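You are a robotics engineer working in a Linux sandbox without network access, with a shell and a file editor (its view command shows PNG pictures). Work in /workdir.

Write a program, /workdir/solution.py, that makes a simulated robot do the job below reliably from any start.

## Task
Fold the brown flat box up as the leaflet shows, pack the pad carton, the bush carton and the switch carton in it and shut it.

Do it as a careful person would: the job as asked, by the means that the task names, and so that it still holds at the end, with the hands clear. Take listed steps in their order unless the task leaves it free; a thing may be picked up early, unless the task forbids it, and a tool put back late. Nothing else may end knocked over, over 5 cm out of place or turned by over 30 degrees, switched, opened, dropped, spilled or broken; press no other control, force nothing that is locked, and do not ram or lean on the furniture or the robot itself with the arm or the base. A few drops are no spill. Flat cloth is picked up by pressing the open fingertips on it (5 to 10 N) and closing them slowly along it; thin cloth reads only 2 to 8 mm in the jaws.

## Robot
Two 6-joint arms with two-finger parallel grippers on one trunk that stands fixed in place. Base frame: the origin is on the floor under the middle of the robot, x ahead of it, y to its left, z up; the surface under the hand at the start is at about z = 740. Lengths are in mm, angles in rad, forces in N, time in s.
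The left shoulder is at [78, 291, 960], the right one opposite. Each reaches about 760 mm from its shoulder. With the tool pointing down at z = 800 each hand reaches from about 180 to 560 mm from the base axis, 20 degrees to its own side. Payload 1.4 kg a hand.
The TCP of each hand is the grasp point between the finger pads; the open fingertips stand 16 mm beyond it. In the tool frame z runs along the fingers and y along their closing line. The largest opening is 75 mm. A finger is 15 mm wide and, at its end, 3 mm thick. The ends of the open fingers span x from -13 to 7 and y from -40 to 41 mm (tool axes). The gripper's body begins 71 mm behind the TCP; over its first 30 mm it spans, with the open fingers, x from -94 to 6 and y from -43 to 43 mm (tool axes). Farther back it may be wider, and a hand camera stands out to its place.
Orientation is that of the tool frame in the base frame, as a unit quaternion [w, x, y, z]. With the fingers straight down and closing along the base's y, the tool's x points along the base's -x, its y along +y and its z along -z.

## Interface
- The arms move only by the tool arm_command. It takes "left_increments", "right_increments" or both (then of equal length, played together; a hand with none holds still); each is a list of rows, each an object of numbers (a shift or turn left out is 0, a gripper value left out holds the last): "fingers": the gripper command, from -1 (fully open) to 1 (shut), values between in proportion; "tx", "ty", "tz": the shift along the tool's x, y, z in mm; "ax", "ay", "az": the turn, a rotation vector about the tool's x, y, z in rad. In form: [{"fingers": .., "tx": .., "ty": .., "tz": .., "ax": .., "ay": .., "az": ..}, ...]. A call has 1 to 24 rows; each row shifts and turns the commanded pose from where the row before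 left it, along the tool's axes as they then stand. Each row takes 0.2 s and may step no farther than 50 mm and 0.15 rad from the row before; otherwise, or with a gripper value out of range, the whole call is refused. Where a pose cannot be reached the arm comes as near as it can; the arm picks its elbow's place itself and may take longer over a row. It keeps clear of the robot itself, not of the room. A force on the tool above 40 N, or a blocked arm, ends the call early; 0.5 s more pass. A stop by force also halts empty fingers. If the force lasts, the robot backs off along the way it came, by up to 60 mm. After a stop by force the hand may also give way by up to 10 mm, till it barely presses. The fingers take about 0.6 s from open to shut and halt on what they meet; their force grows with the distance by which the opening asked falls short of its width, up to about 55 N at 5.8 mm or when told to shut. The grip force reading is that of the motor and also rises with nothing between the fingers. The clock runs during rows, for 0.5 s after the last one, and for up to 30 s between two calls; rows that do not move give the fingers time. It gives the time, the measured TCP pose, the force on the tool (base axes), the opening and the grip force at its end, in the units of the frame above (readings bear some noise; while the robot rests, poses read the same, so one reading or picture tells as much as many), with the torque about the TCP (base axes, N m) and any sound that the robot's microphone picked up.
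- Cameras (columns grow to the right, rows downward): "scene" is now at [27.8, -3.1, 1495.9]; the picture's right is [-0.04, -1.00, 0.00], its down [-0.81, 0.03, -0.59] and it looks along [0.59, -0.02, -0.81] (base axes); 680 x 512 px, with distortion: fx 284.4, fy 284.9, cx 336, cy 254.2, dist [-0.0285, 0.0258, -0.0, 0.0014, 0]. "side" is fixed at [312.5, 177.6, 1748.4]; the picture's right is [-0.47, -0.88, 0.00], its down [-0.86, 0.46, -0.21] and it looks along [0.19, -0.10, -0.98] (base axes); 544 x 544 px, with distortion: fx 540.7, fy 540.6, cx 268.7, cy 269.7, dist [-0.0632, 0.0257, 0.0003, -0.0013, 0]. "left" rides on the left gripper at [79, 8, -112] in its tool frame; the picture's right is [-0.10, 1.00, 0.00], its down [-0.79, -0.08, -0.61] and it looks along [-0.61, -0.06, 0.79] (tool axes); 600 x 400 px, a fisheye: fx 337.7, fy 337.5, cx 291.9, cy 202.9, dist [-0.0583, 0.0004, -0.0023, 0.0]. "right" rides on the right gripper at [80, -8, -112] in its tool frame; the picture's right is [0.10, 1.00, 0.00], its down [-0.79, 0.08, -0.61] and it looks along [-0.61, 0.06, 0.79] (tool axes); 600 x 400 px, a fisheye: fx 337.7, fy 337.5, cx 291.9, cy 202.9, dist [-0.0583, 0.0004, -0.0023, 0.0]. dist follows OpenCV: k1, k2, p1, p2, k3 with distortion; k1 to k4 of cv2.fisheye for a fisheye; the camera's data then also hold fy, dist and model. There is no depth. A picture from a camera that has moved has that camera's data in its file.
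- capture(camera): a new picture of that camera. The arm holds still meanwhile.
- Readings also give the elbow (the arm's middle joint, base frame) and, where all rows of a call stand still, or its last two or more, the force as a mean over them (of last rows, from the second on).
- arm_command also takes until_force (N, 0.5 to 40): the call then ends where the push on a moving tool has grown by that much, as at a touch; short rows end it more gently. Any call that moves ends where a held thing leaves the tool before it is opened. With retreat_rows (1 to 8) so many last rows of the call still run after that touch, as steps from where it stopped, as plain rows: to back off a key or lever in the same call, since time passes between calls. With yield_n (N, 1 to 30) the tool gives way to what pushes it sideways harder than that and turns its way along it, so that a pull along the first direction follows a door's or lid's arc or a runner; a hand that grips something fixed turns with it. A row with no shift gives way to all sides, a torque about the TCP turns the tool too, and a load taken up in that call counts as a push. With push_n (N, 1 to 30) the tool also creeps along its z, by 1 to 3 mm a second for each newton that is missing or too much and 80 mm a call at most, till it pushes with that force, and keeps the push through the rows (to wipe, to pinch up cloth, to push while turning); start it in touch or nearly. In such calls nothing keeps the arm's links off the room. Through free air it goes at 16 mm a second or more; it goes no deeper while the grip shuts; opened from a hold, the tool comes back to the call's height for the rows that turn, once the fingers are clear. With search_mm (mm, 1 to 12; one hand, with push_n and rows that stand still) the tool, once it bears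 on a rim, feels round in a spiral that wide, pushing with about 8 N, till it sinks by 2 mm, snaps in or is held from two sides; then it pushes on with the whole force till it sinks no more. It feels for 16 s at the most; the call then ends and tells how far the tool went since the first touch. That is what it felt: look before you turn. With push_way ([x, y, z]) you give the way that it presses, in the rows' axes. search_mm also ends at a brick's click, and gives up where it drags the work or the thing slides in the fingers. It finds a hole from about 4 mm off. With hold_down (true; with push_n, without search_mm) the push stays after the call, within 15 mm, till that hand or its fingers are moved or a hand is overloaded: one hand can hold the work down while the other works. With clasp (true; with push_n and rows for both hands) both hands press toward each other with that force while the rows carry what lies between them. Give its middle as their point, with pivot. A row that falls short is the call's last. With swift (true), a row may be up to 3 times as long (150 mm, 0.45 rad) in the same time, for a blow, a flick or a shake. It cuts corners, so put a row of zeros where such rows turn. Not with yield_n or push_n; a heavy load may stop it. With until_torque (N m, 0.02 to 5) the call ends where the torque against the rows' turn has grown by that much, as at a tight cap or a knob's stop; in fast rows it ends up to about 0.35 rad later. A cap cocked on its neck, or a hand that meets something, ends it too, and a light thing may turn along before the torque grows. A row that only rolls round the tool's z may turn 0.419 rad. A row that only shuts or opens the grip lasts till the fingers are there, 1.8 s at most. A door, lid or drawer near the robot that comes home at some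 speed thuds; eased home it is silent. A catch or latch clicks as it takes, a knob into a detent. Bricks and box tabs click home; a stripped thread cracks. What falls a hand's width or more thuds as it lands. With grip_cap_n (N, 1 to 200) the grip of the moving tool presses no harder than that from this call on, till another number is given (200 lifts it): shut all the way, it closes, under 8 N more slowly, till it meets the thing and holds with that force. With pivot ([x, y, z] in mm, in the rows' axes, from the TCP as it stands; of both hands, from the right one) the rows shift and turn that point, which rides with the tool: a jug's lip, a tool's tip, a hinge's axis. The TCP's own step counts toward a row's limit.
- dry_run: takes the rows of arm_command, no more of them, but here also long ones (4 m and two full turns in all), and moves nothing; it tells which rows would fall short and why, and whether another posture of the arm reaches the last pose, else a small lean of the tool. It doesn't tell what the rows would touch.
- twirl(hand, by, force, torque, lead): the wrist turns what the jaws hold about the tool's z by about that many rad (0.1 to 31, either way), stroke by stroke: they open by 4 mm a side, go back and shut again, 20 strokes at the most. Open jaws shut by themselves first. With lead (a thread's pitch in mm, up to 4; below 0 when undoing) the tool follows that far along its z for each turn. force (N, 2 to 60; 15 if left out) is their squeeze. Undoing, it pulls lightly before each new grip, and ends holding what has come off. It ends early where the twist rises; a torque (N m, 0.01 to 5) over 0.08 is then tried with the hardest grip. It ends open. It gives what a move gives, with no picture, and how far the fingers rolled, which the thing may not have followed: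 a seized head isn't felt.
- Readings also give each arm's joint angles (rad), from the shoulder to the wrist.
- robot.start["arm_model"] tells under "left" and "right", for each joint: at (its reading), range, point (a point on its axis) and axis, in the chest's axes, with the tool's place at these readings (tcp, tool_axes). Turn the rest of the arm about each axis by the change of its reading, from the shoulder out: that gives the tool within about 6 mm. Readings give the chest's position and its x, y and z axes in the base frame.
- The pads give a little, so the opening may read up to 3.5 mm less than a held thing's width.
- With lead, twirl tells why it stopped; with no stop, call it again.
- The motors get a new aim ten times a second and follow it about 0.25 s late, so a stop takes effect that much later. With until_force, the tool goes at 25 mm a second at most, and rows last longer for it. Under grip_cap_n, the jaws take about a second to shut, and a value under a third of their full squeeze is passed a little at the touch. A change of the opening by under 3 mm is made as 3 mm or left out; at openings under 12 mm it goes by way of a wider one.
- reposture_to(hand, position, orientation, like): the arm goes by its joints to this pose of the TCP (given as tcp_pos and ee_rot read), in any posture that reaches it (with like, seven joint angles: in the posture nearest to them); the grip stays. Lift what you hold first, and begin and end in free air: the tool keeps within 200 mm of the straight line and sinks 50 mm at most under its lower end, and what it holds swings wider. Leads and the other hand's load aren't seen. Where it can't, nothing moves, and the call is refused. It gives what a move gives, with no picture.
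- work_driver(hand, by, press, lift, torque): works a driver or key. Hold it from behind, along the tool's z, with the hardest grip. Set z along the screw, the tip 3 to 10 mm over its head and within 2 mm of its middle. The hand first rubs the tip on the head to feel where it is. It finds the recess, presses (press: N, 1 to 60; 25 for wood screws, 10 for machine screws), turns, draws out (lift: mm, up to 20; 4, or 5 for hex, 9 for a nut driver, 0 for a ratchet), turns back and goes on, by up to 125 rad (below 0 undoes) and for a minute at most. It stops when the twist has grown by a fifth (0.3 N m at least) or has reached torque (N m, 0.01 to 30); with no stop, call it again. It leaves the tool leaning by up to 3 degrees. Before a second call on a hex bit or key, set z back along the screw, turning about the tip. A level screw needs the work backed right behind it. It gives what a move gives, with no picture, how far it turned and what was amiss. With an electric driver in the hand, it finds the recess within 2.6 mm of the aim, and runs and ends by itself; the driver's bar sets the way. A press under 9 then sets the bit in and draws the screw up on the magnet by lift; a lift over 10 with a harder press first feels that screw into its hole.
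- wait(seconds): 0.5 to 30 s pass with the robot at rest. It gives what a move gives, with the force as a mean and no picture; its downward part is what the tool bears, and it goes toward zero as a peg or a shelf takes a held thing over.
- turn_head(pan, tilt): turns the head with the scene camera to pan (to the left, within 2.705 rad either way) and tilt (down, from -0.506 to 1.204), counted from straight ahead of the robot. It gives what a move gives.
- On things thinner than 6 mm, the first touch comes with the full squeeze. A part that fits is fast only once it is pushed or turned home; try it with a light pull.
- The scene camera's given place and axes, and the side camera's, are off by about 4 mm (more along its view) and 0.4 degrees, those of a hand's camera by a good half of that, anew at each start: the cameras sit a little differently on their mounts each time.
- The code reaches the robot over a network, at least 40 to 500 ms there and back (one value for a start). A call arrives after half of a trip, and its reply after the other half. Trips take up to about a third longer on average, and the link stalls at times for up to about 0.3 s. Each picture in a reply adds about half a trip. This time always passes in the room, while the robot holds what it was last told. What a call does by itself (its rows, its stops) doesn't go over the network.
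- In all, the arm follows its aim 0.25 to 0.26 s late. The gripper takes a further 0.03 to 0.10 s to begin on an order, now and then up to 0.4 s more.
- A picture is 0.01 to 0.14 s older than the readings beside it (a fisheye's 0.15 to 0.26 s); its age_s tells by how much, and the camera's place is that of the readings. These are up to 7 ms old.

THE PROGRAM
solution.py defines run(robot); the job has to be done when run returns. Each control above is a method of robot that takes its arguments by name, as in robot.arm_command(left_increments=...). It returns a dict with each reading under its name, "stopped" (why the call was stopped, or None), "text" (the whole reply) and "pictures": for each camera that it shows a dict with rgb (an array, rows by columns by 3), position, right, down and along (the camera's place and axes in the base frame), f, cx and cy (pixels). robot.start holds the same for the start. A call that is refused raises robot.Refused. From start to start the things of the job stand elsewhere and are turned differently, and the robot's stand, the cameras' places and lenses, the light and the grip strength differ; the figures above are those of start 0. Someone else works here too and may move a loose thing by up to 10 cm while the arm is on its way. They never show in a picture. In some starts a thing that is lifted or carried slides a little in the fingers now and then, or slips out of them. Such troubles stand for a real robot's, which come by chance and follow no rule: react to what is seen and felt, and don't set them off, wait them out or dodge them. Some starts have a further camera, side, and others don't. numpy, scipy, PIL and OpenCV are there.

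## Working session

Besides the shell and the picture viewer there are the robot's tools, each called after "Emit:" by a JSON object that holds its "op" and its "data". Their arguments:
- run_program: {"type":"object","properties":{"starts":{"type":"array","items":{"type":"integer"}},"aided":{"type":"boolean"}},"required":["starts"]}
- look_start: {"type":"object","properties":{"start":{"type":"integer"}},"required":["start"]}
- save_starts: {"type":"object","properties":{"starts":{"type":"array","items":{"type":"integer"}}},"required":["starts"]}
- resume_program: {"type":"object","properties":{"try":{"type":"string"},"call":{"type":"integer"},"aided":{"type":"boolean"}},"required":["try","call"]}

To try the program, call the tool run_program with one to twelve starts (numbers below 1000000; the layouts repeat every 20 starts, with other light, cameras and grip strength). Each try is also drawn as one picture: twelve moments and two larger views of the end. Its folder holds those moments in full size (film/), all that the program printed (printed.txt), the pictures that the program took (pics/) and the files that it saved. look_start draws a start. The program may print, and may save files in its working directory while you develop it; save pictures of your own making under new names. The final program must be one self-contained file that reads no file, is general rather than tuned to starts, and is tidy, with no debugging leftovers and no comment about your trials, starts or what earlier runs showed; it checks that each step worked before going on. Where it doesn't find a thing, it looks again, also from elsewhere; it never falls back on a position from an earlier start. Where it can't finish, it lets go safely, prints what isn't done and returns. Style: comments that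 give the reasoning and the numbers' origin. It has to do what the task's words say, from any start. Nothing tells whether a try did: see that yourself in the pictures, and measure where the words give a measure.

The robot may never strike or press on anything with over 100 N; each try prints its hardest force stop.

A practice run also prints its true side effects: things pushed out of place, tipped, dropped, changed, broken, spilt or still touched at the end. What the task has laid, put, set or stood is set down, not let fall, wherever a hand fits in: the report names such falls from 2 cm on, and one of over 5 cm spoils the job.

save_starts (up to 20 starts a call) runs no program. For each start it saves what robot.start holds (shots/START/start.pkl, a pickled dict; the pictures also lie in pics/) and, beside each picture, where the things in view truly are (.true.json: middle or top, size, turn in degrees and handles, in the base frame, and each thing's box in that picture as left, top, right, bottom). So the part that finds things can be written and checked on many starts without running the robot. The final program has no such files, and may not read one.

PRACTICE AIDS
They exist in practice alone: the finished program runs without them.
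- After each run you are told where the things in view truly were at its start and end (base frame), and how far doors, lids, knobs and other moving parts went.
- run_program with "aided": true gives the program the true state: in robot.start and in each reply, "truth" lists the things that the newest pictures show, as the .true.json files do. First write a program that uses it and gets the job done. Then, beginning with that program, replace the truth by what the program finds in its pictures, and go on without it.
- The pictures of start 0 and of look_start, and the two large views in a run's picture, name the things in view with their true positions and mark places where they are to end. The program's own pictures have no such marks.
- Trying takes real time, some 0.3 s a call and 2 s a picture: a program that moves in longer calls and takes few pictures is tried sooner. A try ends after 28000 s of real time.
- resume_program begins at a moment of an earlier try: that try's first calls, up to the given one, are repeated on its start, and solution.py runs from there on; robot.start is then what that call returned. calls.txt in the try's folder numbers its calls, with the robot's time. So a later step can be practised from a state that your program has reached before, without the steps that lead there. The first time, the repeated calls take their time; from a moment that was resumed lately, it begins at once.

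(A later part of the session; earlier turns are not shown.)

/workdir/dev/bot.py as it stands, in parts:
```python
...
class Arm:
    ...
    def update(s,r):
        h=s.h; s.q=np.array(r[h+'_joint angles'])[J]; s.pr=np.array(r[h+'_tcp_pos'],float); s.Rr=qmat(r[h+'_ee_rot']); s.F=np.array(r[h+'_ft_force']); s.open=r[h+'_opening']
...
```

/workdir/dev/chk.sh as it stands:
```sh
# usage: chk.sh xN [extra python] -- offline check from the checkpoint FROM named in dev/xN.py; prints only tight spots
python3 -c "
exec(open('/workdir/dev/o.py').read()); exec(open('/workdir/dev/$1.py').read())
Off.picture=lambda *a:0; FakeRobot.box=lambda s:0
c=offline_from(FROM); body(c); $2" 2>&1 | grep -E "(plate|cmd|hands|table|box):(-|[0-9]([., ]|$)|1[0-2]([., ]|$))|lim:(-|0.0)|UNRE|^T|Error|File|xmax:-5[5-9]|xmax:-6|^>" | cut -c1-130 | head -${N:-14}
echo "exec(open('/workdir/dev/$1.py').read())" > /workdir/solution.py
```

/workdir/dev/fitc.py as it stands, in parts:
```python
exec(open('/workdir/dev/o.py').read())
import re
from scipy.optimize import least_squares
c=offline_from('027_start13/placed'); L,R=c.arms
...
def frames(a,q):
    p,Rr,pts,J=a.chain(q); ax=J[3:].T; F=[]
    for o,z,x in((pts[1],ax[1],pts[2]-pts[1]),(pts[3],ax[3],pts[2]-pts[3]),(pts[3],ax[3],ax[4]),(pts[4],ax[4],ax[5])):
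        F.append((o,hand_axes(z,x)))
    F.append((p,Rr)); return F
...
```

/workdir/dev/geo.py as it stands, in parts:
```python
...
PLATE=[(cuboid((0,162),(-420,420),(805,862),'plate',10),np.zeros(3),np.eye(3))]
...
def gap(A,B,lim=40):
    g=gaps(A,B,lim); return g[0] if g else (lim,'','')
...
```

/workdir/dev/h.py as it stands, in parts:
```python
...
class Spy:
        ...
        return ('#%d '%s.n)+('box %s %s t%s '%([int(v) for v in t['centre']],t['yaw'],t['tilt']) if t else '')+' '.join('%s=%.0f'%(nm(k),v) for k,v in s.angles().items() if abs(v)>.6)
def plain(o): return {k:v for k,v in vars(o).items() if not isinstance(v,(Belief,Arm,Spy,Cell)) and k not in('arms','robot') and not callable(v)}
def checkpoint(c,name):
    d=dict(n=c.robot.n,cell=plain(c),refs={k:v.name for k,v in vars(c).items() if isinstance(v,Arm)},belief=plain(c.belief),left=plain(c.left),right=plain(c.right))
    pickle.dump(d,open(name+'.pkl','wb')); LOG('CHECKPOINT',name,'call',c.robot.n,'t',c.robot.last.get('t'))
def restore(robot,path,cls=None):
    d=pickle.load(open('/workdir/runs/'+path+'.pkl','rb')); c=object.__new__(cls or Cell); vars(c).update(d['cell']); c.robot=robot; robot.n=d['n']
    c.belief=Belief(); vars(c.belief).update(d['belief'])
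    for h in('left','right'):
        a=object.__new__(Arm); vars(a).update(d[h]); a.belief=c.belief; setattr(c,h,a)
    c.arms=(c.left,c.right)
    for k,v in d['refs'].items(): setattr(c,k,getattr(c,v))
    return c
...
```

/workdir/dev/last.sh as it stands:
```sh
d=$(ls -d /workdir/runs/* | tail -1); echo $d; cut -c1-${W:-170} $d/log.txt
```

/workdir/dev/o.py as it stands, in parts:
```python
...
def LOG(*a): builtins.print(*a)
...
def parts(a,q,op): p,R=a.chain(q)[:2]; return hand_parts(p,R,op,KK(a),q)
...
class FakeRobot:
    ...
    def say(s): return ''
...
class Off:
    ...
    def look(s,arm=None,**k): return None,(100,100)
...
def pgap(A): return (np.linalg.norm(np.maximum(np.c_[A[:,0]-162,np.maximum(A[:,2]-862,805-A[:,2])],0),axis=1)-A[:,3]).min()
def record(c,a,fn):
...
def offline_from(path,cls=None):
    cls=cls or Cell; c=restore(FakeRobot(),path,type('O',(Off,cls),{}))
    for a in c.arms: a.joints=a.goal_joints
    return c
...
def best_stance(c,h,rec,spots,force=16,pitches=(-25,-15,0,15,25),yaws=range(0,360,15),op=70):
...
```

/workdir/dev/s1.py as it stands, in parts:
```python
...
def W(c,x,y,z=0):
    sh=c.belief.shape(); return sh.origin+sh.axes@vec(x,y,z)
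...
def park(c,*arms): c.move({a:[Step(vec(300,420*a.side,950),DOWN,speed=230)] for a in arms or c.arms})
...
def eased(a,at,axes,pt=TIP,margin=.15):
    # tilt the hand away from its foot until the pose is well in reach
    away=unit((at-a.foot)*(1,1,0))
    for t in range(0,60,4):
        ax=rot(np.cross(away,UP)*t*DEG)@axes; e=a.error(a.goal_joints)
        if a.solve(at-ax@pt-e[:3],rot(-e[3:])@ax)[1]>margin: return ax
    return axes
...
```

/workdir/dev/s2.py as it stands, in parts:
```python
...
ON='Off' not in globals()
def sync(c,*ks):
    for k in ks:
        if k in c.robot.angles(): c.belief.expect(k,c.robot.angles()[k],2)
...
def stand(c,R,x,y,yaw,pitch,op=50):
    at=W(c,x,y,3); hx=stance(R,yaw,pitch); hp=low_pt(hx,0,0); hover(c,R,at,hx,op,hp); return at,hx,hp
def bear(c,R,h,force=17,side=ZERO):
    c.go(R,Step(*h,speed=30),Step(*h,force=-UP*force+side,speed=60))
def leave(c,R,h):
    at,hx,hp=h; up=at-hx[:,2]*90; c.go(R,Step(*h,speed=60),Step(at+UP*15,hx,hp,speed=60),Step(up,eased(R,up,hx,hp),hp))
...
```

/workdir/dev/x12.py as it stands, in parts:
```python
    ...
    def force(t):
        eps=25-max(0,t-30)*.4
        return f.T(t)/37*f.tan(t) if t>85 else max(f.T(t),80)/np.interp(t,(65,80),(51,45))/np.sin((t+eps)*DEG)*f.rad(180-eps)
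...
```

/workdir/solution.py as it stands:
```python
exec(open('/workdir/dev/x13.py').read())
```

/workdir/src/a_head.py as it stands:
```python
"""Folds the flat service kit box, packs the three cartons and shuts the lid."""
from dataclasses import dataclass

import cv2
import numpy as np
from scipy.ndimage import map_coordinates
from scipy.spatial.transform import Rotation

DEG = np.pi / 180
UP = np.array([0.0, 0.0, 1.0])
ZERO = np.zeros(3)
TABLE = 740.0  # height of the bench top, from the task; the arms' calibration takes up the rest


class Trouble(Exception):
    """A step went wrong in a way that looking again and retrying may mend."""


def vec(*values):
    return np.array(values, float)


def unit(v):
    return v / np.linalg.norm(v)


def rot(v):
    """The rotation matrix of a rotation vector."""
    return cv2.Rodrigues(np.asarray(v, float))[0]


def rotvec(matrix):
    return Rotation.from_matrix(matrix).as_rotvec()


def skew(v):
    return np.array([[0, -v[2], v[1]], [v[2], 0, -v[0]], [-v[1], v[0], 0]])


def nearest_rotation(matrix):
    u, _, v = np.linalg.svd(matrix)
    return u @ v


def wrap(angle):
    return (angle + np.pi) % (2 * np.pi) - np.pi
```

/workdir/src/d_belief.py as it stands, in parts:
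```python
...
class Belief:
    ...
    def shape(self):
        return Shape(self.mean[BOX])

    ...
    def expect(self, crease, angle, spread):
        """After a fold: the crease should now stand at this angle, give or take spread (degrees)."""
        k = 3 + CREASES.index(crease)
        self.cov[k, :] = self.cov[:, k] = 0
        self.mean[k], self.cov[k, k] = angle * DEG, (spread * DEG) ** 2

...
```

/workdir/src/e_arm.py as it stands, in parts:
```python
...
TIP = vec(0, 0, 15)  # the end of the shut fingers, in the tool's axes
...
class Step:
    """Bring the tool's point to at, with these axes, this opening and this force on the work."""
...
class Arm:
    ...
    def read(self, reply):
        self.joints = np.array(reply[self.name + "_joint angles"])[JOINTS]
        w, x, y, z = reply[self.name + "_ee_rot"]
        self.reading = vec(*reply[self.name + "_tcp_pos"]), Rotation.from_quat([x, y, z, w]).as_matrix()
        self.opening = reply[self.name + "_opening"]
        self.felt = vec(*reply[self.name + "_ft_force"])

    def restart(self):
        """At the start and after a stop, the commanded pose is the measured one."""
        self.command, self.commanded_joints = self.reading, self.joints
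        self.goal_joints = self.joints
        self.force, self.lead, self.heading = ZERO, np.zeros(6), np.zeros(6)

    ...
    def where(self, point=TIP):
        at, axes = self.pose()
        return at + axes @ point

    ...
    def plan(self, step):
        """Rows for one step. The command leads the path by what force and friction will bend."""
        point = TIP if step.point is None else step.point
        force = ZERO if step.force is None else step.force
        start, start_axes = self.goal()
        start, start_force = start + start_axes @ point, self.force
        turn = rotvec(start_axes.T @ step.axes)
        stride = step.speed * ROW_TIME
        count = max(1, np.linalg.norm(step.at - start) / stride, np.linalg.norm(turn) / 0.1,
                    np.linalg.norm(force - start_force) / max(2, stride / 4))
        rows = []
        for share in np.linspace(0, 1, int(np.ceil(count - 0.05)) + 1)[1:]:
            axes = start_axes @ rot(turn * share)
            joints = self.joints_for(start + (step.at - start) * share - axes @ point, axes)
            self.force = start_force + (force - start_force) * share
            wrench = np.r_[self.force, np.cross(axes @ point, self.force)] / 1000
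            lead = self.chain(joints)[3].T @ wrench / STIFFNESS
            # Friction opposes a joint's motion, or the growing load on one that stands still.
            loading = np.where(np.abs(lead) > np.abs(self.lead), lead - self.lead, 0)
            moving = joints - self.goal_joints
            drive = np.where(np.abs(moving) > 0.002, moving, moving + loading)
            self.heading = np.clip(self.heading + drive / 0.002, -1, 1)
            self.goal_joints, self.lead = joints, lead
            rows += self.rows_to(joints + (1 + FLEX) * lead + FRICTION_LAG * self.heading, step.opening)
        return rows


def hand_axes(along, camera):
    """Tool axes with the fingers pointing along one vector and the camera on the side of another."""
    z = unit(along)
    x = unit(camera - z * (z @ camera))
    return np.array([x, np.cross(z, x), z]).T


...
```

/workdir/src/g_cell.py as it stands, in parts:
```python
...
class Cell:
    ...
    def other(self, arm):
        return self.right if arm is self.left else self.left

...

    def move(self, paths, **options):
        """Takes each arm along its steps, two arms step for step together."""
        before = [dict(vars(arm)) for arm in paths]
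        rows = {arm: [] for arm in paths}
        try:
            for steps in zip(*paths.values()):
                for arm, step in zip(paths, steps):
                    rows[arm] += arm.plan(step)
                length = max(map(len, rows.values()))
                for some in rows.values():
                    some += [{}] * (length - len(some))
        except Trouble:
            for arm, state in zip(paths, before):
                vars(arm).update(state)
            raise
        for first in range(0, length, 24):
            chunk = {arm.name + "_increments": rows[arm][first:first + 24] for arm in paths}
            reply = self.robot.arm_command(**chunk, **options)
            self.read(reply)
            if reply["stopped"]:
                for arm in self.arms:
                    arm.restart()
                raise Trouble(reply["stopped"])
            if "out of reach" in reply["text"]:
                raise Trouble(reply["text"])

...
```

View /workdir/pics/m.png

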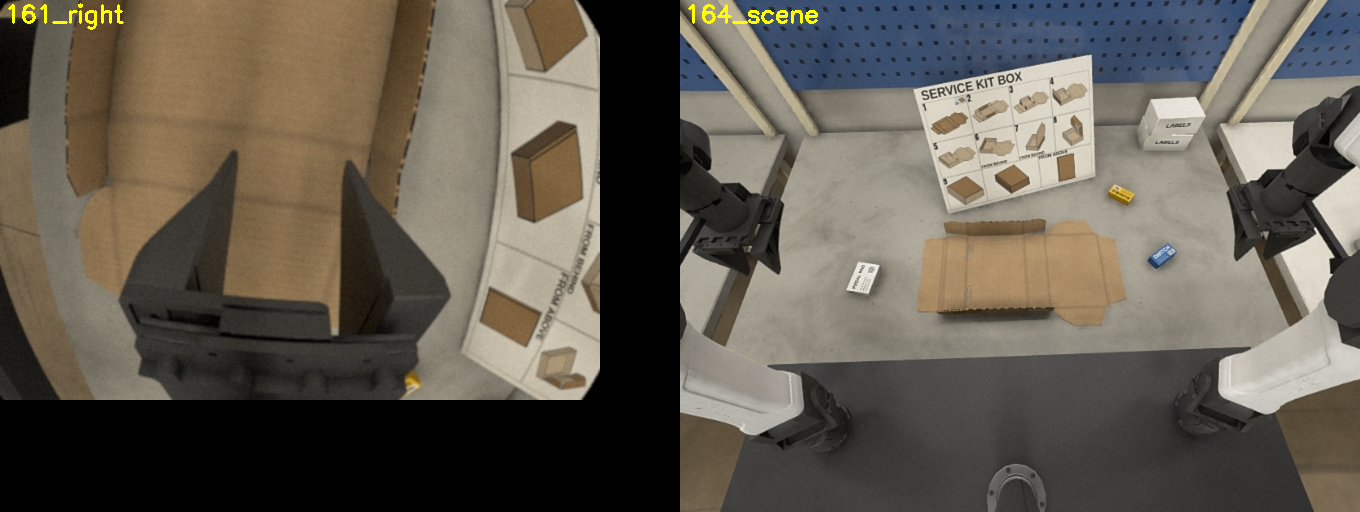

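```bash
cd /workdir && cat >> dev/s2.py <<'E'
def ear(c,a,sx,sy,top=151,pitch=0,log=True):
    key=('ear',sx,sy); sh=c.belief.shape(); u=sh.axes[:,1]*sy; w=-sh.axes[:,0]*sx; h=W(c,101.5*sx,68*sy,13)
    axes=hand_axes(-UP,-u)@rot(vec(0,pitch*DEG,0)); s=np.sign(axes[:,1]@w)
    def S(A,B,op,F=(0,0),z=0,**k): return Step(h+A*u+B*w+UP*z,axes,vec(6.5,s*op/2,15),op,force=F[0]*u+F[1]*w,**k)
    def go(n,*sts):
        c.go(a,*sts)
        if log: d=a.where(sts[-1].point)-h; LOG('  ',n,vec(d@u,d@w,d[2]),'op %.1f'%a.opening,'F',vec(a.felt@u,a.felt@w,a.felt[2]),c.robot.say())
    o,R=sh.frames[key]; b0=min((o+R@vec(150.5*sx,y*sy,-1.5)-h)@w for y in(100,127))-15
    top_=S(38,b0,8,z=60,speed=230); top_.axes=eased(a,top_.at,axes,top_.point)
    go('down',top_,S(38,b0,8,speed=100))
    go('in',S(38,8,8,(0,.7),speed=100),S(24,38,56,(-.8,.7),speed=100))
    go('round',S(0,44,58,(-1.5,0),speed=100),S(-30,42,56,(-1.7,-.5),speed=100),S(-58,42,50,(-1,0),speed=100))
    op=3+59*np.sin(top*DEG)
    go('pinch',S(-58,op-3,op,(-.3,0),speed=40),S(-58,op-3,op))
    go('back',S(-50,44,56,speed=60),S(-20,44,58,(-.8,0),speed=100),S(22,44,58,speed=100),S(24,44,58,z=60))
E
cat > /tmp/q.py <<'E'
exec(open('/workdir/dev/o.py').read()); exec(open('/workdir/dev/s2.py').read())
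Off.verbose=False
c=offline_from('043_start13/sides'); L,R=c.arms
for cx in(389,370):
  c.belief.mean[0]=cx
  for a,sy in((L,-1),(R,1)):
    try: rec=record(c,a,lambda:[ear(c,a,sx,sy,log=False) for sx in(1,-1)])
    except Trouble as e: print(e); continue
    print('>',cx,a.name,round(pgap(rec[0]))); best_stance(c,c.other(a),rec,[(0,-sy*y) for y in(50,95,140)],12,pitches=(-15,0,15))
E
python3 /tmp/q.py
```

```text
   UNREACHABLE the left arm cannot reach [257. 145. 828.]
the left arm cannot reach [257. 145. 828.]
   UNREACHABLE the right arm cannot reach [259. -80. 828.]
the right arm cannot reach [259. -80. 828.]
   UNREACHABLE the left arm cannot reach [238. 145. 828.]
the left arm cannot reach [238. 145. 828.]
   UNREACHABLE the right arm cannot reach [240. -80. 828.]
the right arm cannot reach [240. -80. 828.]
```

```bash
cd /workdir && sed -i 's/def ear(c,a,sx,sy,top=151,pitch=0/def ear(c,a,sx,sy,top=151,pitch=-28/; s/h=W(c,101.5\*sx,68\*sy,13)/h=W(c,101.5*sx,68*sy,43)/; s/axes=hand_axes(-UP,-u)@rot(vec(0,pitch/axes=hand_axes(-UP,u)@rot(vec(0,pitch/; s/vec(6.5,s\*op\/2,15)/vec(-22,s*op\/2,-6)/' dev/s2.py && python3 /tmp/q.py
```

```text
> 389 left 46
(0, 50) [(-2, 105, 15, [-2, 14, 156]), (-10, 120, 15, [-10, 10, 160]), (-13, 150, 15, [-13, -9, 154])]
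(0, 95) [(18, 165, 15, [19, 18, 156]), (13, 150, 15, [13, 15, 155]), (12, 105, 15, [12, 19, 157])]
(0, 140) [(61, 165, 15, [61, 63, 157]), (53, 150, 15, [53, 58, 157]), (48, 90, 15, [48, 55, 144])]
> 389 right 55
(0, -50) [(2, 270, 15, [2, 4, 142]), (-6, 255, 15, [-6, -6, 157]), (-9, 195, 15, [-9, -4, 155])]
(0, -95) [(27, 195, 15, [27, 40, 156]), (20, 210, 15, [20, 34, 156]), (18, 270, 15, [19, 18, 144])]
(0, -140) [(70, 195, 15, [70, 89, 157]), (65, 180, 15, [71, 65, 159]), (61, 210, 15, [61, 79, 157])]
> 370 left 27
(0, 50) [(-2, 105, 15, [-2, 16, 138]), (-10, 120, 15, [-10, 9, 142]), (-13, 150, 15, [-13, -9, 135])]
(0, 95) [(17, 165, 15, [19, 17, 137]), (13, 150, 15, [13, 15, 136]), (12, 105, 15, [12, 20, 139])]
(0, 140) [(61, 165, 15, [61, 63, 138]), (53, 150, 15, [53, 58, 138]), (48, 90, 15, [48, 56, 125])]
> 370 right 36
(0, -50) [(-7, 255, 15, [-6, -7, 138]), (-9, 195, 15, [-9, -5, 136]), (-12, 210, 15, [-12, -10, 136])]
(0, -95) [(27, 195, 15, [27, 38, 137]), (20, 210, 15, [20, 34, 137]), (18, 270, 15, [19, 18, 125])]
(0, -140) [(70, 195, 15, [70, 88, 138]), (64, 180, 15, [70, 64, 140]), (61, 210, 15, [61, 78, 139])]
```

```bash
cd /workdir && cat > dev/x14.py <<'E'
exec(open('/workdir/dev/s2.py').read())
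def body(c):
    L,R=c.arms
    for a,sy in((L,-1),(R,1)):
        o=c.other(a); h=stand(c,o,0,-128*sy,180+80*sy,12,70); bear(c,o,h,15)
        for sx in(1,-1):
            ear(c,a,sx,sy); c.belief.expect(('ear',sx,sy),85,3); c.look(a); sync(c,('ear',sx,sy)); LOG(c.robot.say())
        leave(c,o,h); park(c,a)
    if ON: park(c); c.look(); checkpoint(c,'ears')
FROM='043_start13/sides'
def run(robot):
    c=restore(Spy(robot),FROM); c.belief.expect(('ear',-1,1),-10,2); c.belief.expect(('ear',-1,-1),-10,2); body(c)
E
N=30 sh dev/chk.sh x14 | grep -v "box:.*e[+-][+-]$"
```

```text
   4 go hands:22.2,tail+,cam cmd:44 box:-2.0,mid-,s+
   5 go hands:24.3,body,cam cmd:51 box:-4.3,mid-,s+
   6 go hands:29.6,tail+,cam cmd:57 box:1.6,mid-,s+
   7 go box:9.2,mid-,e-- xmax:-540
   9 go hands:22.9,tail-,cam box:2.0,mid+,s-
   10 go hands:29.4,body,cam box:-2.8,mid+,s-
   11 go hands:25.2,tail-,cam box:6.1,mid+,s-
   19 go hands:21.9,cam,body cmd:39 box:0.4,mid+,s+
   20 go hands:26.1,cam,tail- cmd:48 box:-5.0,mid+,s+
   21 go box:13.1,mid+,e-+ xmax:-550
   22 go box:1.4,mid-,e-+ xmax:-523
   23 go hands:30.6,cam,tail+ box:8.7,mid-,s- xmax:-520
   24 go hands:37.7,cam,body box:3.8,mid-,s-
   25 go hands:33.0,cam,tail+ box:12.1,mid-,s- xmax:-520
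```

Emit:
{"op": "resume_program", "data": {"try": "043_start13", "call": 132, "aided": true}}

```text
start 13: the program crashed; ended at 223 s after 15 calls; force stops 0; side effects: kit box left side is still touched; kit box left front ear is still touched; picture: runs/044_start13/film.png
truly, at the start (base frame, mm): brown flat box middle [374.0, 34.0, 741.0], turned 172.0 degrees; pad carton middle [377.0, 341.0, 748.0], turned -11.0 degrees; brown flat box inside top [374.0, 32.0, 743.0], turned 172.0 degrees; bush carton middle [601.0, -307.0, 750.0], turned 54.0 degrees; switch carton middle [410.0, -372.0, 751.0], turned -56.0 degrees; brown flat box lid flap middle [335.0, -240.0, 741.0], turned to 0.0 degrees (shut 90.0, open 0.0); brown flat box lid middle [348.0, -153.0, 741.0], turned to -0.0 degrees (shut 90.0, open 0.0); brown flat box right side middle [248.0, 52.0, 741.0], turned to 0.0 degrees (shut 90.0, open 0.0); brown flat box right lid wing middle [232.0, -140.0, 741.0], turned to 0.0 degrees (shut 90.0, open 0.0); brown flat box right front ear middle [262.0, 148.0, 741.0], turned to -0.0 degrees (shut 90.0, open 0.0); brown flat box left lid wing middle [462.0, -173.0, 741.0], turned to 0.0 degrees (shut 90.0, open 0.0); brown flat box right back ear middle [235.0, -44.0, 741.0], turned to 0.0 degrees (shut 90.0, open 0.0); brown flat box back wall middle [360.0, -62.0, 741.0], turned to -0.0 degrees (shut 90.0, open 0.0); brown flat box front wall middle [388.0, 130.0, 741.0], turned to -0.0 degrees (shut 90.0, open 0.0); brown flat box wall top middle [392.0, 159.0, 741.0], turned to -0.0 degrees (shut 90.0, open 0.0); brown flat box inner wall middle [396.0, 187.0, 741.0], turned to -0.0 degrees (shut 90.0, open 0.0)
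truly, at the end (base frame, mm): brown flat box middle [387.0, 124.0, 785.0], turned 165.0 degrees; pad carton middle [377.0, 341.0, 748.0], turned -11.0 degrees; brown flat box inside top [387.0, 122.0, 786.0], turned 165.0 degrees; bush carton middle [601.0, -307.0, 750.0], turned 54.0 degrees; switch carton middle [410.0, -372.0, 751.0], turned -56.0 degrees; brown flat box left front ear middle [472.0, 150.0, 831.0], turned to 117.9 degrees (shut 90.0, open 0.0); brown flat box left side middle [485.0, 92.0, 819.0], turned to 82.2 degrees (shut 90.0, open 0.0); brown flat box left lid wing middle [452.0, -91.0, 767.0], turned to 0.4 degrees (shut 90.0, open 0.0); brown flat box lid middle [341.0, -57.0, 757.0], turned to 4.0 degrees (shut 90.0, open 0.0); brown flat box lid flap middle [318.0, -142.0, 750.0], turned to 1.8 degrees (shut 90.0, open 0.0); brown flat box front wall middle [411.0, 216.0, 805.0], turned to -0.2 degrees (shut 90.0, open 0.0); brown flat box wall top middle [417.0, 244.0, 811.0], turned to 1.0 degrees (shut 90.0, open 0.0); brown flat box left back ear middle [466.0, -1.0, 800.0], turned to -10.3 degrees (shut 90.0, open 0.0); brown flat box back wall middle [364.0, 31.0, 767.0], turned to 2.8 degrees (shut 90.0, open 0.0); brown flat box inner wall middle [424.0, 270.0, 817.0], turned to 1.1 degrees (shut 90.0, open 0.0); brown flat box right lid wing middle [228.0, -30.0, 747.0], turned to 1.4 degrees (shut 90.0, open 0.0)
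truly, parts that move: brown flat box lid flap turns from 90 (shut) to 0 (open) degrees: 0 at the start, 0 to 1.8 on the way, 1.8 at the end; brown flat box lid turns from 90 (shut) to 0 (open) degrees: -0 at the start, -0 to 15 on the way, 4 at the end; brown flat box right side turns from 90 (shut) to 0 (open) degrees: 0 at the start, 0 to 141.4 on the way, 100.3 at the end; brown flat box right lid wing turns from 90 (shut) to 0 (open) degrees: 0 at the start, 0 to 2.6 on the way, 1.4 at the end; brown flat box right front ear turns from 90 (shut) to 0 (open) degrees: -0 at the start, -14 to 20 on the way, 20 at the end; brown flat box left lid wing turns from 90 (shut) to 0 (open) degrees: 0 at the start, 0 to 0.4 on the way, 0.4 at the end; brown flat box right back ear turns from 90 (shut) to 0 (open) degrees: 0 at the start, -13.9 to 0.1 on the way, -1.2 at the end; brown flat box back wall turns from 90 (shut) to 0 (open) degrees: -0 at the start, -7.7 to 2.8 on the way, 2.8 at the end
Traceback (most recent call last):
  File "<string>", line 12, in run
  File "<string>", line 8, in body
  File "<string>", line 31, in leave
  File "/workdir/src/g_cell.py", line 49, in go
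    self.move({arm: steps}, **options)
    ~~~~~~~~~^^^^^^^^^^^^^^^^^^^^^^^^^
  File "/workdir/src/g_cell.py", line 44, in move
    raise Trouble(reply["stopped"])
<run_path>.Trouble: stopped in row 9 (left hand): the held thing left the tool; the commanded pose is now the measured one
```

```bash
cd /workdir && sh dev/last.sh
```

```text
/workdir/runs/044_start13
   down [ 37.9 -27.4  -1. ] op 9.2 F [-0.1 -0.3  2.2] #135 box [389, 31, 742] 180.0 t0 s+=78 e++=-1 e-+=-10
   in [33.2 18.9 -6.1] op 56.0 F [ 5.4 -6.4  4.1] #136 box [393, 30, 743] 179.0 t1 front=-5 top=2 inner=1 back=1 s+=108 e++=-1 e+-=19 e-+=-10
   round [ 14.5  16.7 -11.9] op 50.1 F [16.6 -4.9 16.1] #137 box [393, 30, 745] 179.0 t3 front=-10 top=6 inner=1 back=2 lid=1 s+=120 e++=-2 e+-=20 e-+=-10
   pinch [  6.3  11.5 -10.9] op 31.1 F [13.2 -0.6 12.6] #138 box [393, 29, 744] 179.0 t2 front=-6 top=3 inner=2 back=2 s+=115 e++=-1 e+-=15 e-+=-10
   back [24.9 27.9 55.1] op 57.4 F [-0.7 -2.2 -2.3] #139 box [395, 28, 758] 178.0 t9 front=-2 top=1 inner=1 back=2 lid=7 s+=100 e++=-1 e+-=20 e-+=-10
#140 box [395, 28, 758] 178.0 t9 front=-2 top=1 inner=1 back=2 lid=7 s+=100 e++=-1 e+-=20 e-+=-10
   down [ 40.3 -31.9   2.4] op 8.7 F [-0.3 -1.   0.1] #141 box [395, 29, 742] 178.0 t0 inner=1 s-=82 e++=-1 e-+=-10 e--=-8
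   in [24.1 30.3  0.6] op 56.3 F [ 0.3 -3.2 -0.2] #142 box [395, 29, 743] 178.0 t1 front=-2 top=1 inner=1 back=1 s-=94 e++=-1 e-+=-10 e--=54
   round [-62.4  41.1   3.3] op 47.6 F [1.9 2.1 0.7] #143 box [395, 29, 742] 178.0 t0 top=1 s-=87 e++=-1 e-+=-10 e--=133
   pinch [-64.   25.9   4.3] op 31.9 F [0.5 3.3 0.7] #144 box [394, 31, 742] 179.0 t0 top=1 s-=91 e++=-1 e-+=-10 e--=151
   back [ 1.  66.7 38.4] op 62.4 F [-9.4 -0.8 -9.7] #145 box [381, 61, 768] -174.0 t8 top=1 inner=1 back=-8 lid=15 s-=84 w+=3 e++=-1 e-+=-10 e--=99
#146 box [381, 61, 768] -174.0 t8 top=1 inner=1 back=-8 lid=15 s-=84 w+=3 e++=-1 e-+=-10 e--=99
   ! 147 stopped in row 9 (left hand): the held thing left the tool; the commanded pose is now the measured one
```

```bash
cd /workdir && python3 - <<'E'
s=open('dev/s2.py').read()
s=s[:s.index('def ear(')]+'''def ear(c,a,sx,sy,top=151,pitch=-30,lean=12,log=True):
    key=('ear',sx,sy); sh=c.belief.shape(); u=sh.axes[:,1]*sy; w=-sh.axes[:,0]*sx
    w,v=w*np.cos(lean*DEG)+UP*np.sin(lean*DEG),UP*np.cos(lean*DEG)-w*np.sin(lean*DEG); h=W(c,101.5*sx,68*sy,1.5)+v*41
    axes=hand_axes(-v,u)@rot(vec(0,pitch*DEG,0)); s=np.sign(axes[:,1]@w)
    def S(A,B,op,F=(0,0),z=0,**k): return Step(h+A*u+B*w+UP*z,axes,vec(-22,s*op/2,-6),op,force=F[0]*u+F[1]*w,**k)
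    def go(n,*sts):
        c.go(a,*sts)
        if log: d=a.where(sts[-1].point)-h; LOG('  ',n,vec(d@u,d@w,d@v),'op %.1f'%a.opening,'F',vec(a.felt@u,a.felt@w,a.felt@v),c.robot.say())
    o,R=sh.frames[key]; b0=min((o+R@vec(x*sx,y*sy,-1.5)-h)@w for x,y in((150,110),(110,127)))-14
    top_=S(45,b0,6,z=55,speed=230); top_.axes=eased(a,top_.at,axes,top_.point)
    go('down',top_,S(45,b0,6,z=2,speed=100))
    go('in',S(44,10,6,(0,.8),speed=80),S(33,30,30,(-.8,.8),speed=80),S(18,42,54,(-1.2,.5),speed=100))
    go('round',S(0,46,56,(-1.3,0),speed=100),S(-30,43,54,(-1.4,-.5),speed=100),S(-56,42,47,(-.7,0),speed=100))
    op=3+59*np.sin(top*DEG)
    go('pinch',S(-56,op-2,op,speed=40),S(-56,op-2,op))
    top_=S(-52,67,75,z=55,speed=230); top_.axes=eased(a,top_.at,axes,top_.point)
    go('back',S(-56,47,50,speed=40),S(-52,67,75,speed=40),S(-52,67,75),S(-52,67,75,z=20,speed=100),top_)
'''
open('dev/s2.py','w').write(s)
E
cat > /tmp/q.py <<'E'
exec(open('/workdir/dev/o.py').read()); exec(open('/workdir/dev/s2.py').read())
Off.verbose=False
c=offline_from('043_start13/sides'); L,R=c.arms
def test(a,fn):
    out=[]; plan=a.plan; park(c)
    def spy(st):
        r=plan(st); op=a.opening if st.opening is None else st.opening; q=a.commanded_joints
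        P=parts(a,a.goal_joints,op)
        out.append((min((q-a.limits[:,0]).min(),(a.limits[:,1]-q).min()),min(gap(P,PLATE)[0],gap(parts(a,q,op),PLATE)[0]),-max(((h.v@R.T+p)@vec(1,0,-.25)).max()+185 for h,p,R in P))); return r
    a.plan=spy
    try: fn()
    except Trouble: return 'X'
    finally: del a.plan
    return np.min(out,0).round(2).tolist()
LOG=lambda *a:0
if __name__=='__main__':
  for cx in(350,365,380,395):
    c.belief.mean[0]=cx
    print(cx,[test(a,lambda:ear(c,a,sx,sy,log=False)) for sx in(1,-1) for a,sy in((L,-1),(R,1))])
E
python3 /tmp/q.py
```

```text
350 [[0.1, -4.9, -305.57], [0.31, 2.7, -318.15], [0.42, 40.0, -532.33], [0.29, 40.0, -546.46]]
365 [[0.15, 8.4, -321.01], [0.35, 16.4, -333.1], [0.35, 40.0, -547.38], [0.2, 40.0, -561.47]]
380 [[0.2, 22.8, -336.41], [0.4, 30.5, -348.05], [0.28, 40.0, -562.41], [0.25, 40.0, -576.4]]
395 [[0.26, 37.9, -351.78], [0.45, 40.0, -363.03], [0.19, 40.0, -577.44], 'X']
```

```bash
cd /workdir && sed -i 's/^    L,R=c.arms$/    L,R=c.arms; drag(c,vec(376,30,np.pi),{L:(0,-155),R:(0,275)}); c.look(L); c.look(R)/' dev/x14.py; N=30 sh dev/chk.sh x14 | grep -v "box:.*[es][+-]*$" | head -5; cat >> dev/h.py <<'E'
def guarded(fn,c):
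    import traceback
    try: fn(c)
    except (Exception,SystemExit): LOG(traceback.format_exc()[-400:])
E
sed -i 's/; body(c)$/; guarded(body,c)/' dev/x14.py
```

```text
   10 go lim:0.3,l box:11.1,mid-,e-- xmax:-559
   11 go box:3.1,mid+,e-- xmax:-534
   12 go hands:44.7,body,cam box:7.4,mid+,s- xmax:-522
   13 go hands:47.9,body,cam box:4.5,mid+,s- xmax:-523
   24 go lim:0.3,r box:16.4,mid+,e-+ xmax:-572
```

Emit:
{"op": "resume_program", "data": {"try": "043_start13", "call": 132, "aided": true}}

```text
start 13: the program ran to its end; ended at 253 s after 30 calls; force stops 0; side effects: kit box roll is still touched; kit box right side is still touched; kit box right back ear is still touched; picture: runs/045_start13/film.png
truly, at the start (base frame, mm): brown flat box middle [374.0, 34.0, 741.0], turned 172.0 degrees; pad carton middle [377.0, 341.0, 748.0], turned -11.0 degrees; brown flat box inside top [374.0, 32.0, 743.0], turned 172.0 degrees; bush carton middle [601.0, -307.0, 750.0], turned 54.0 degrees; switch carton middle [410.0, -372.0, 751.0], turned -56.0 degrees; brown flat box lid flap middle [335.0, -240.0, 741.0], turned to 0.0 degrees (shut 90.0, open 0.0); brown flat box lid middle [348.0, -153.0, 741.0], turned to -0.0 degrees (shut 90.0, open 0.0); brown flat box right side middle [248.0, 52.0, 741.0], turned to 0.0 degrees (shut 90.0, open 0.0); brown flat box right lid wing middle [232.0, -140.0, 741.0], turned to 0.0 degrees (shut 90.0, open 0.0); brown flat box right front ear middle [262.0, 148.0, 741.0], turned to -0.0 degrees (shut 90.0, open 0.0); brown flat box left lid wing middle [462.0, -173.0, 741.0], turned to 0.0 degrees (shut 90.0, open 0.0); brown flat box right back ear middle [235.0, -44.0, 741.0],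 turned to 0.0 degrees (shut 90.0, open 0.0); brown flat box back wall middle [360.0, -62.0, 741.0], turned to -0.0 degrees (shut 90.0, open 0.0); brown flat box front wall middle [388.0, 130.0, 741.0], turned to -0.0 degrees (shut 90.0, open 0.0); brown flat box wall top middle [392.0, 159.0, 741.0], turned to -0.0 degrees (shut 90.0, open 0.0); brown flat box inner wall middle [396.0, 187.0, 741.0], turned to -0.0 degrees (shut 90.0, open 0.0)
truly, at the end (base frame, mm): brown flat box middle [379.0, 30.0, 742.0], turned 180.0 degrees; pad carton middle [377.0, 341.0, 748.0], turned -11.0 degrees; brown flat box inside top [379.0, 28.0, 743.0], turned 180.0 degrees; bush carton middle [601.0, -307.0, 750.0], turned 54.0 degrees; switch carton middle [410.0, -372.0, 751.0], turned -56.0 degrees; brown flat box right side middle [271.0, 31.0, 767.0], turned to 75.7 degrees (shut 90.0, open 0.0); brown flat box wall top middle [380.0, 156.0, 742.0], turned to 0.4 degrees (shut 90.0, open 0.0); brown flat box right back ear middle [284.0, -13.0, 770.0], turned to 151.0 degrees (shut 90.0, open 0.0); brown flat box inner wall middle [380.0, 185.0, 742.0], turned to 0.5 degrees (shut 90.0, open 0.0); brown flat box front wall middle [379.0, 127.0, 742.0], turned to -0.7 degrees (shut 90.0, open 0.0); brown flat box right front ear middle [299.0, 105.0, 774.0], turned to 77.9 degrees (shut 90.0, open 0.0); brown flat box left front ear middle [455.0, 104.0, 771.0], turned to 78.0 degrees (shut 90.0, open 0.0); brown flat box back wall middle [378.0, -67.0, 742.0], turned to 0.2 degrees (shut 90.0, open 0.0); brown flat box left side middle [484.0, 29.0, 767.0], turned to 83.0 degrees (shut 90.0, open 0.0); brown flat box right lid wing middle [262.0, -162.0, 742.0], turned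 to 0.3 degrees (shut 90.0, open 0.0); brown flat box lid middle [378.0, -159.0, 742.0], turned to 0.0 degrees (shut 90.0, open 0.0)
truly, parts that move: brown flat box lid flap turns from 90 (shut) to 0 (open) degrees: 0 at the start, -0.1 to 0.2 on the way, 0.2 at the end; brown flat box lid turns from 90 (shut) to 0 (open) degrees: -0 at the start, -0.4 to 1.1 on the way, 0 at the end; brown flat box right side turns from 90 (shut) to 0 (open) degrees: 0 at the start, 0 to 84.9 on the way, 75.7 at the end; brown flat box right lid wing turns from 90 (shut) to 0 (open) degrees: 0 at the start, 0 to 0.3 on the way, 0.3 at the end; brown flat box right front ear turns from 90 (shut) to 0 (open) degrees: -0 at the start, -0.6 to 154 on the way, 77.9 at the end; brown flat box left lid wing turns from 90 (shut) to 0 (open) degrees: 0 at the start, 0 to 0.2 on the way, 0.2 at the end; brown flat box right back ear turns from 90 (shut) to 0 (open) degrees: 0 at the start, -0.8 to 151 on the way, 151 at the end; brown flat box back wall turns from 90 (shut) to 0 (open) degrees: -0 at the start, -1.4 to 0.6 on the way, 0.2 at the end
```

```bash
cd /workdir && sh dev/last.sh
```

```text
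/workdir/runs/045_start13
   drag [-6.6 -1.1 -0. ] [-11.2  -2.4  -0. ]
   drag [-1.3  0.  -0. ] [-5.6 -1.3 -0. ]
   drag [ 0.2  0.5 -0. ] [-3.2 -0.3 -0. ]
   down [ 46.9 -18.9   1.9] op 5.9 F [ 0.3 -0.4  1.2] #142 box [379, 29, 742] 180.0 t0 s+=78 e++=-1 e-+=-10
   in [15.4 46.   1.7] op 54.0 F [2.8 0.2 1.1] #143 box [379, 29, 742] 180.0 t1 s+=82 e++=-1 e+-=74 e-+=-10
   round [-58.   42.2   1.1] op 47.0 F [ 2.5 -0.6  1.6] #144 box [379, 29, 742] 180.0 t0 s+=76 e++=-1 e+-=138 e-+=-10
   pinch [-60.1  31.3   2.1] op 29.1 F [-1.6  0.5 -1. ] #145 box [380, 29, 742] 180.0 t0 back=-1 lid=1 s+=77 e++=-1 e+-=154 e-+=-10
   back [-50.7  77.4  53.4] op 75.0 F [ 0.4 -0.9 -0.2] #146 box [380, 29, 742] 180.0 t0 back=-1 lid=1 s+=77 e++=-1 e+-=78 e-+=-10
#147 box [380, 29, 742] 180.0 t0 back=-1 lid=1 s+=77 e++=-1 e+-=78 e-+=-10
   down [ 48.3 -24.3   4.4] op 5.3 F [-0.1  1.5  0.9] #148 box [380, 29, 742] 180.0 t0 back=-1 lid=1 s-=82 e++=-1 e-+=-10 e--=-10
   in [16.8 46.5 -3.4] op 53.8 F [ 1.9  2.4 -0.4] #149 box [380, 30, 742] 180.0 t0 s-=84 e++=-1 e-+=-10 e--=70
   round [-57.6  43.5   2.7] op 47.0 F [ 2.   5.5 -1.2] #150 box [380, 30, 742] 180.0 t0 s-=77 e++=-1 e-+=-10 e--=134
   pinch [-60.   29.5   4.9] op 29.4 F [ 0.1  2.5 -1.1] #151 box [379, 31, 742] 180.0 t0 front=1 back=-1 lid=1 s-=80 e++=-1 e-+=-10 e--=154
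   back [-52.4  80.3  50.7] op 75.0 F [ 1.5  2.9 -1.7] #152 box [379, 31, 742] 180.0 t0 s-=83 e++=-1 e-+=-10 e--=78
#153 box [379, 31, 742] 180.0 t0 s-=83 e++=-1 e-+=-10 e--=78
   down [ 44.5 -14.6   1.9] op 5.3 F [0.9 0.7 1.6] #159 box [379, 31, 742] 180.0 t0 s+=77 s-=83 e++=-1 e+-=78 e--=78
   in [13.6 45.9  1.2] op 54.3 F [ 1.5 -0.9 -0.1] #160 box [379, 31, 743] 180.0 t1 back=-1 s+=85 s-=83 e++=75 e+-=78 e--=78
   round [-61.7  45.7   3.7] op 47.3 F [ 1.7 -1.5  1.3] #161 box [379, 31, 742] 180.0 t0 s+=76 s-=83 e++=129 e+-=78 e--=78
   ! 162 stopped in row 2 (right hand): the held thing left the tool; the commanded pose is now the measured one
e "<string>", line 50, in ear
  File "<string>", line 42, in go
  File "/workdir/src/g_cell.py", line 49, in go
    self.move({arm: steps}, **options)
    ~~~~~~~~~^^^^^^^^^^^^^^^^^^^^^^^^^
  File "/workdir/src/g_cell.py", line 44, in move
    raise Trouble(reply["stopped"])
<run_path>.Trouble: stopped in row 2 (right hand): the held thing left the tool; the commanded pose is now the measured one
```

```bash
cd /workdir && python3 - <<'E'
s=open('src/g_cell.py').read()
a=s.index('    def move('); b=s.index('    def go(')
s=s[:a]+'''    def move(self, paths, tries=4, **options):
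        """Takes each arm along its steps, two arms step for step together."""
        before = [dict(vars(arm)) for arm in paths]
        rows, ends = {arm: [] for arm in paths}, []
        try:
            for steps in zip(*paths.values()):
                for arm, step in zip(paths, steps):
                    rows[arm] += arm.plan(step)
                ends.append(max(map(len, rows.values())))
                for some in rows.values():
                    some += [{}] * (ends[-1] - len(some))
        except Trouble:
            for arm, state in zip(paths, before):
                vars(arm).update(state)
            raise
        for first in range(0, ends[-1], 24):
            chunk = {arm.name + "_increments": rows[arm][first:first + 24] for arm in paths}
            reply = self.robot.arm_command(**chunk, **options)
            self.read(reply)
            if not reply["stopped"] and "out of reach" not in reply["text"]:
                continue
            pressing = {arm: [arm.step] for arm in self.arms if arm not in paths and arm.force.any()}
            for arm in self.arms:
                arm.restart()
            # Card that slides between the fingers passes for a thing lost: press on and carry on.
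            row = re.search(r"row (\\d+).*held thing left", reply["stopped"] or "")
            if not row or not tries:
                raise Trouble(reply["stopped"] or "out of reach")
            if pressing:
                self.move(pressing, 0)
            done = np.searchsorted(ends, first + int(row[1]))
            return self.move({arm: steps[done:] for arm, steps in paths.items()}, tries - 1, **options)

'''+s[b:]
open('src/g_cell.py','w').write(s)
s=open('src/a_head.py').read().replace('from dataclasses','import re\nfrom dataclasses'); open('src/a_head.py','w').write(s)
s=open('src/e_arm.py').read().replace('''        point = TIP if step.point is None''','''        self.step = step
        point = TIP if step.point is None'''); open('src/e_arm.py','w').write(s)
s=open('dev/h.py').read().replace("k not in('arms','robot')","k not in('arms','robot','step')"); open('dev/h.py','w').write(s)
s=open('dev/s2.py').read().replace("top=151,pitch=-30","top=157,pitch=-30,quiet=True").replace("        if log: d=a.where","        if log and (n=='pinch' or not quiet): d=a.where"); open('dev/s2.py','w').write(s)
E
sh dev/chk.sh x14 >/dev/null
```

```text
(no output)
```

Emit:
{"op": "resume_program", "data": {"try": "043_start13", "call": 132, "aided": true}}

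```text
start 13: the program ran to its end; ended at 274 s after 42 calls; force stops 0; side effects: none; picture: runs/046_start13/film.png
truly, at the start (base frame, mm): brown flat box middle [374.0, 34.0, 741.0], turned 172.0 degrees; pad carton middle [377.0, 341.0, 748.0], turned -11.0 degrees; brown flat box inside top [374.0, 32.0, 743.0], turned 172.0 degrees; bush carton middle [601.0, -307.0, 750.0], turned 54.0 degrees; switch carton middle [410.0, -372.0, 751.0], turned -56.0 degrees; brown flat box lid flap middle [335.0, -240.0, 741.0], turned to 0.0 degrees (shut 90.0, open 0.0); brown flat box lid middle [348.0, -153.0, 741.0], turned to -0.0 degrees (shut 90.0, open 0.0); brown flat box right side middle [248.0, 52.0, 741.0], turned to 0.0 degrees (shut 90.0, open 0.0); brown flat box right lid wing middle [232.0, -140.0, 741.0], turned to 0.0 degrees (shut 90.0, open 0.0); brown flat box right front ear middle [262.0, 148.0, 741.0], turned to -0.0 degrees (shut 90.0, open 0.0); brown flat box left lid wing middle [462.0, -173.0, 741.0], turned to 0.0 degrees (shut 90.0, open 0.0); brown flat box right back ear middle [235.0, -44.0, 741.0], turned to 0.0 degrees (shut 90.0, open 0.0); brown flat box back wall middle [360.0, -62.0, 741.0], turned to -0.0 degrees (shut 90.0, open 0.0); brown flat box front wall middle [388.0, 130.0, 741.0], turned to -0.0 degrees (shut 90.0, open 0.0); brown flat box wall top middle [392.0, 159.0, 741.0], turned to -0.0 degrees (shut 90.0, open 0.0); brown flat box inner wall middle [396.0, 187.0, 741.0], turned to -0.0 degrees (shut 90.0, open 0.0)
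truly, at the end (base frame, mm): brown flat box middle [379.0, 29.0, 742.0], turned 180.0 degrees; pad carton middle [377.0, 341.0, 748.0], turned -11.0 degrees; brown flat box inside top [379.0, 27.0, 743.0], turned 180.0 degrees; bush carton middle [601.0, -307.0, 750.0], turned 54.0 degrees; switch carton middle [410.0, -372.0, 751.0], turned -56.0 degrees; brown flat box lid flap middle [377.0, -248.0, 742.0], turned to 0.0 degrees (shut 90.0, open 0.0); brown flat box inner wall middle [380.0, 183.0, 742.0], turned to 0.7 degrees (shut 90.0, open 0.0); brown flat box right lid wing middle [262.0, -163.0, 742.0], turned to 0.2 degrees (shut 90.0, open 0.0); brown flat box lid middle [378.0, -160.0, 741.0], turned to 0.1 degrees (shut 90.0, open 0.0); brown flat box wall top middle [380.0, 155.0, 742.0], turned to -0.5 degrees (shut 90.0, open 0.0); brown flat box right front ear middle [302.0, 102.0, 772.0], turned to 81.0 degrees (shut 90.0, open 0.0); brown flat box front wall middle [380.0, 126.0, 742.0], turned to -0.1 degrees (shut 90.0, open 0.0); brown flat box left lid wing middle [494.0, -164.0, 742.0], turned to 0.2 degrees (shut 90.0, open 0.0); brown flat box left front ear middle [455.0, 101.0, 770.0], turned to 81.2 degrees (shut 90.0, open 0.0); brown flat box right back ear middle [300.0, -44.0, 772.0], turned to 79.5 degrees (shut 90.0, open 0.0); brown flat box back wall middle [379.0, -68.0, 742.0], turned to -0.0 degrees (shut 90.0, open 0.0)
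truly, parts that move: brown flat box lid flap turns from 90 (shut) to 0 (open) degrees: 0 at the start, -0.1 to 0 on the way, 0 at the end; brown flat box lid turns from 90 (shut) to 0 (open) degrees: -0 at the start, -0.4 to 0.7 on the way, 0.1 at the end; brown flat box right side turns from 90 (shut) to 0 (open) degrees: 0 at the start, 0 to 85.6 on the way, 78.8 at the end; brown flat box right lid wing turns from 90 (shut) to 0 (open) degrees: 0 at the start, 0 to 0.3 on the way, 0.2 at the end; brown flat box right front ear turns from 90 (shut) to 0 (open) degrees: -0 at the start, -0.6 to 157.5 on the way, 81 at the end; brown flat box left lid wing turns from 90 (shut) to 0 (open) degrees: 0 at the start, 0 to 0.2 on the way, 0.2 at the end; brown flat box right back ear turns from 90 (shut) to 0 (open) degrees: 0 at the start, -0.8 to 156.9 on the way, 79.5 at the end; brown flat box back wall turns from 90 (shut) to 0 (open) degrees: -0 at the start, -1 to 0.9 on the way, -0 at the end
```

```bash
cd /workdir && sh dev/last.sh
```

```text
/workdir/runs/046_start13
   drag [-5.9 -1.1 -0. ] [-10.7  -2.3  -0. ]
   drag [-0.5 -0.4 -0. ] [-7.3 -0.9 -0. ]
   drag [ 0.7  0.1 -0. ] [-2.7 -0.6 -0. ]
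   pinch [-59.9  25.9   1.4] op 26.0 F [-1.3  1.8 -1.5] #145 box [380, 29, 742] 180.0 t0 s+=76 e++=-1 e+-=158 e-+=-10
#147 box [380, 29, 742] 180.0 t0 s+=76 e++=-1 e+-=81 e-+=-10
   pinch [-57.7  24.3   5.1] op 26.0 F [ 0.3  3.1 -0. ] #151 box [380, 30, 742] 180.0 t0 back=-1 lid=1 s-=79 e++=-1 e-+=-10 e--=157
#153 box [380, 30, 742] 180.0 t0 s-=83 e++=-1 e-+=-10 e--=81
   pinch [-66.6  27.    4.3] op 25.8 F [-1.7  1.  -0.3] #162 box [379, 29, 742] 180.0 t0 front=-1 inner=1 s+=77 s-=83 e++=157 e+-=81 e--=81
#164 box [379, 29, 742] 180.0 t0 front=-1 inner=1 s+=79 s-=83 e++=80 e+-=81 e--=81
   pinch [-60.8  22.2   4.3] op 26.0 F [-2.4 -2.8  1.2] #168 box [379, 29, 742] 180.0 t0 front=-1 inner=1 s+=79 s-=79 e++=80 e+-=81 e-+=157 e--=81
#170 box [379, 29, 742] 180.0 t0 inner=1 s+=79 s-=83 e++=80 e+-=81 e-+=81 e--=81
CHECKPOINT ears call 174 t None
```

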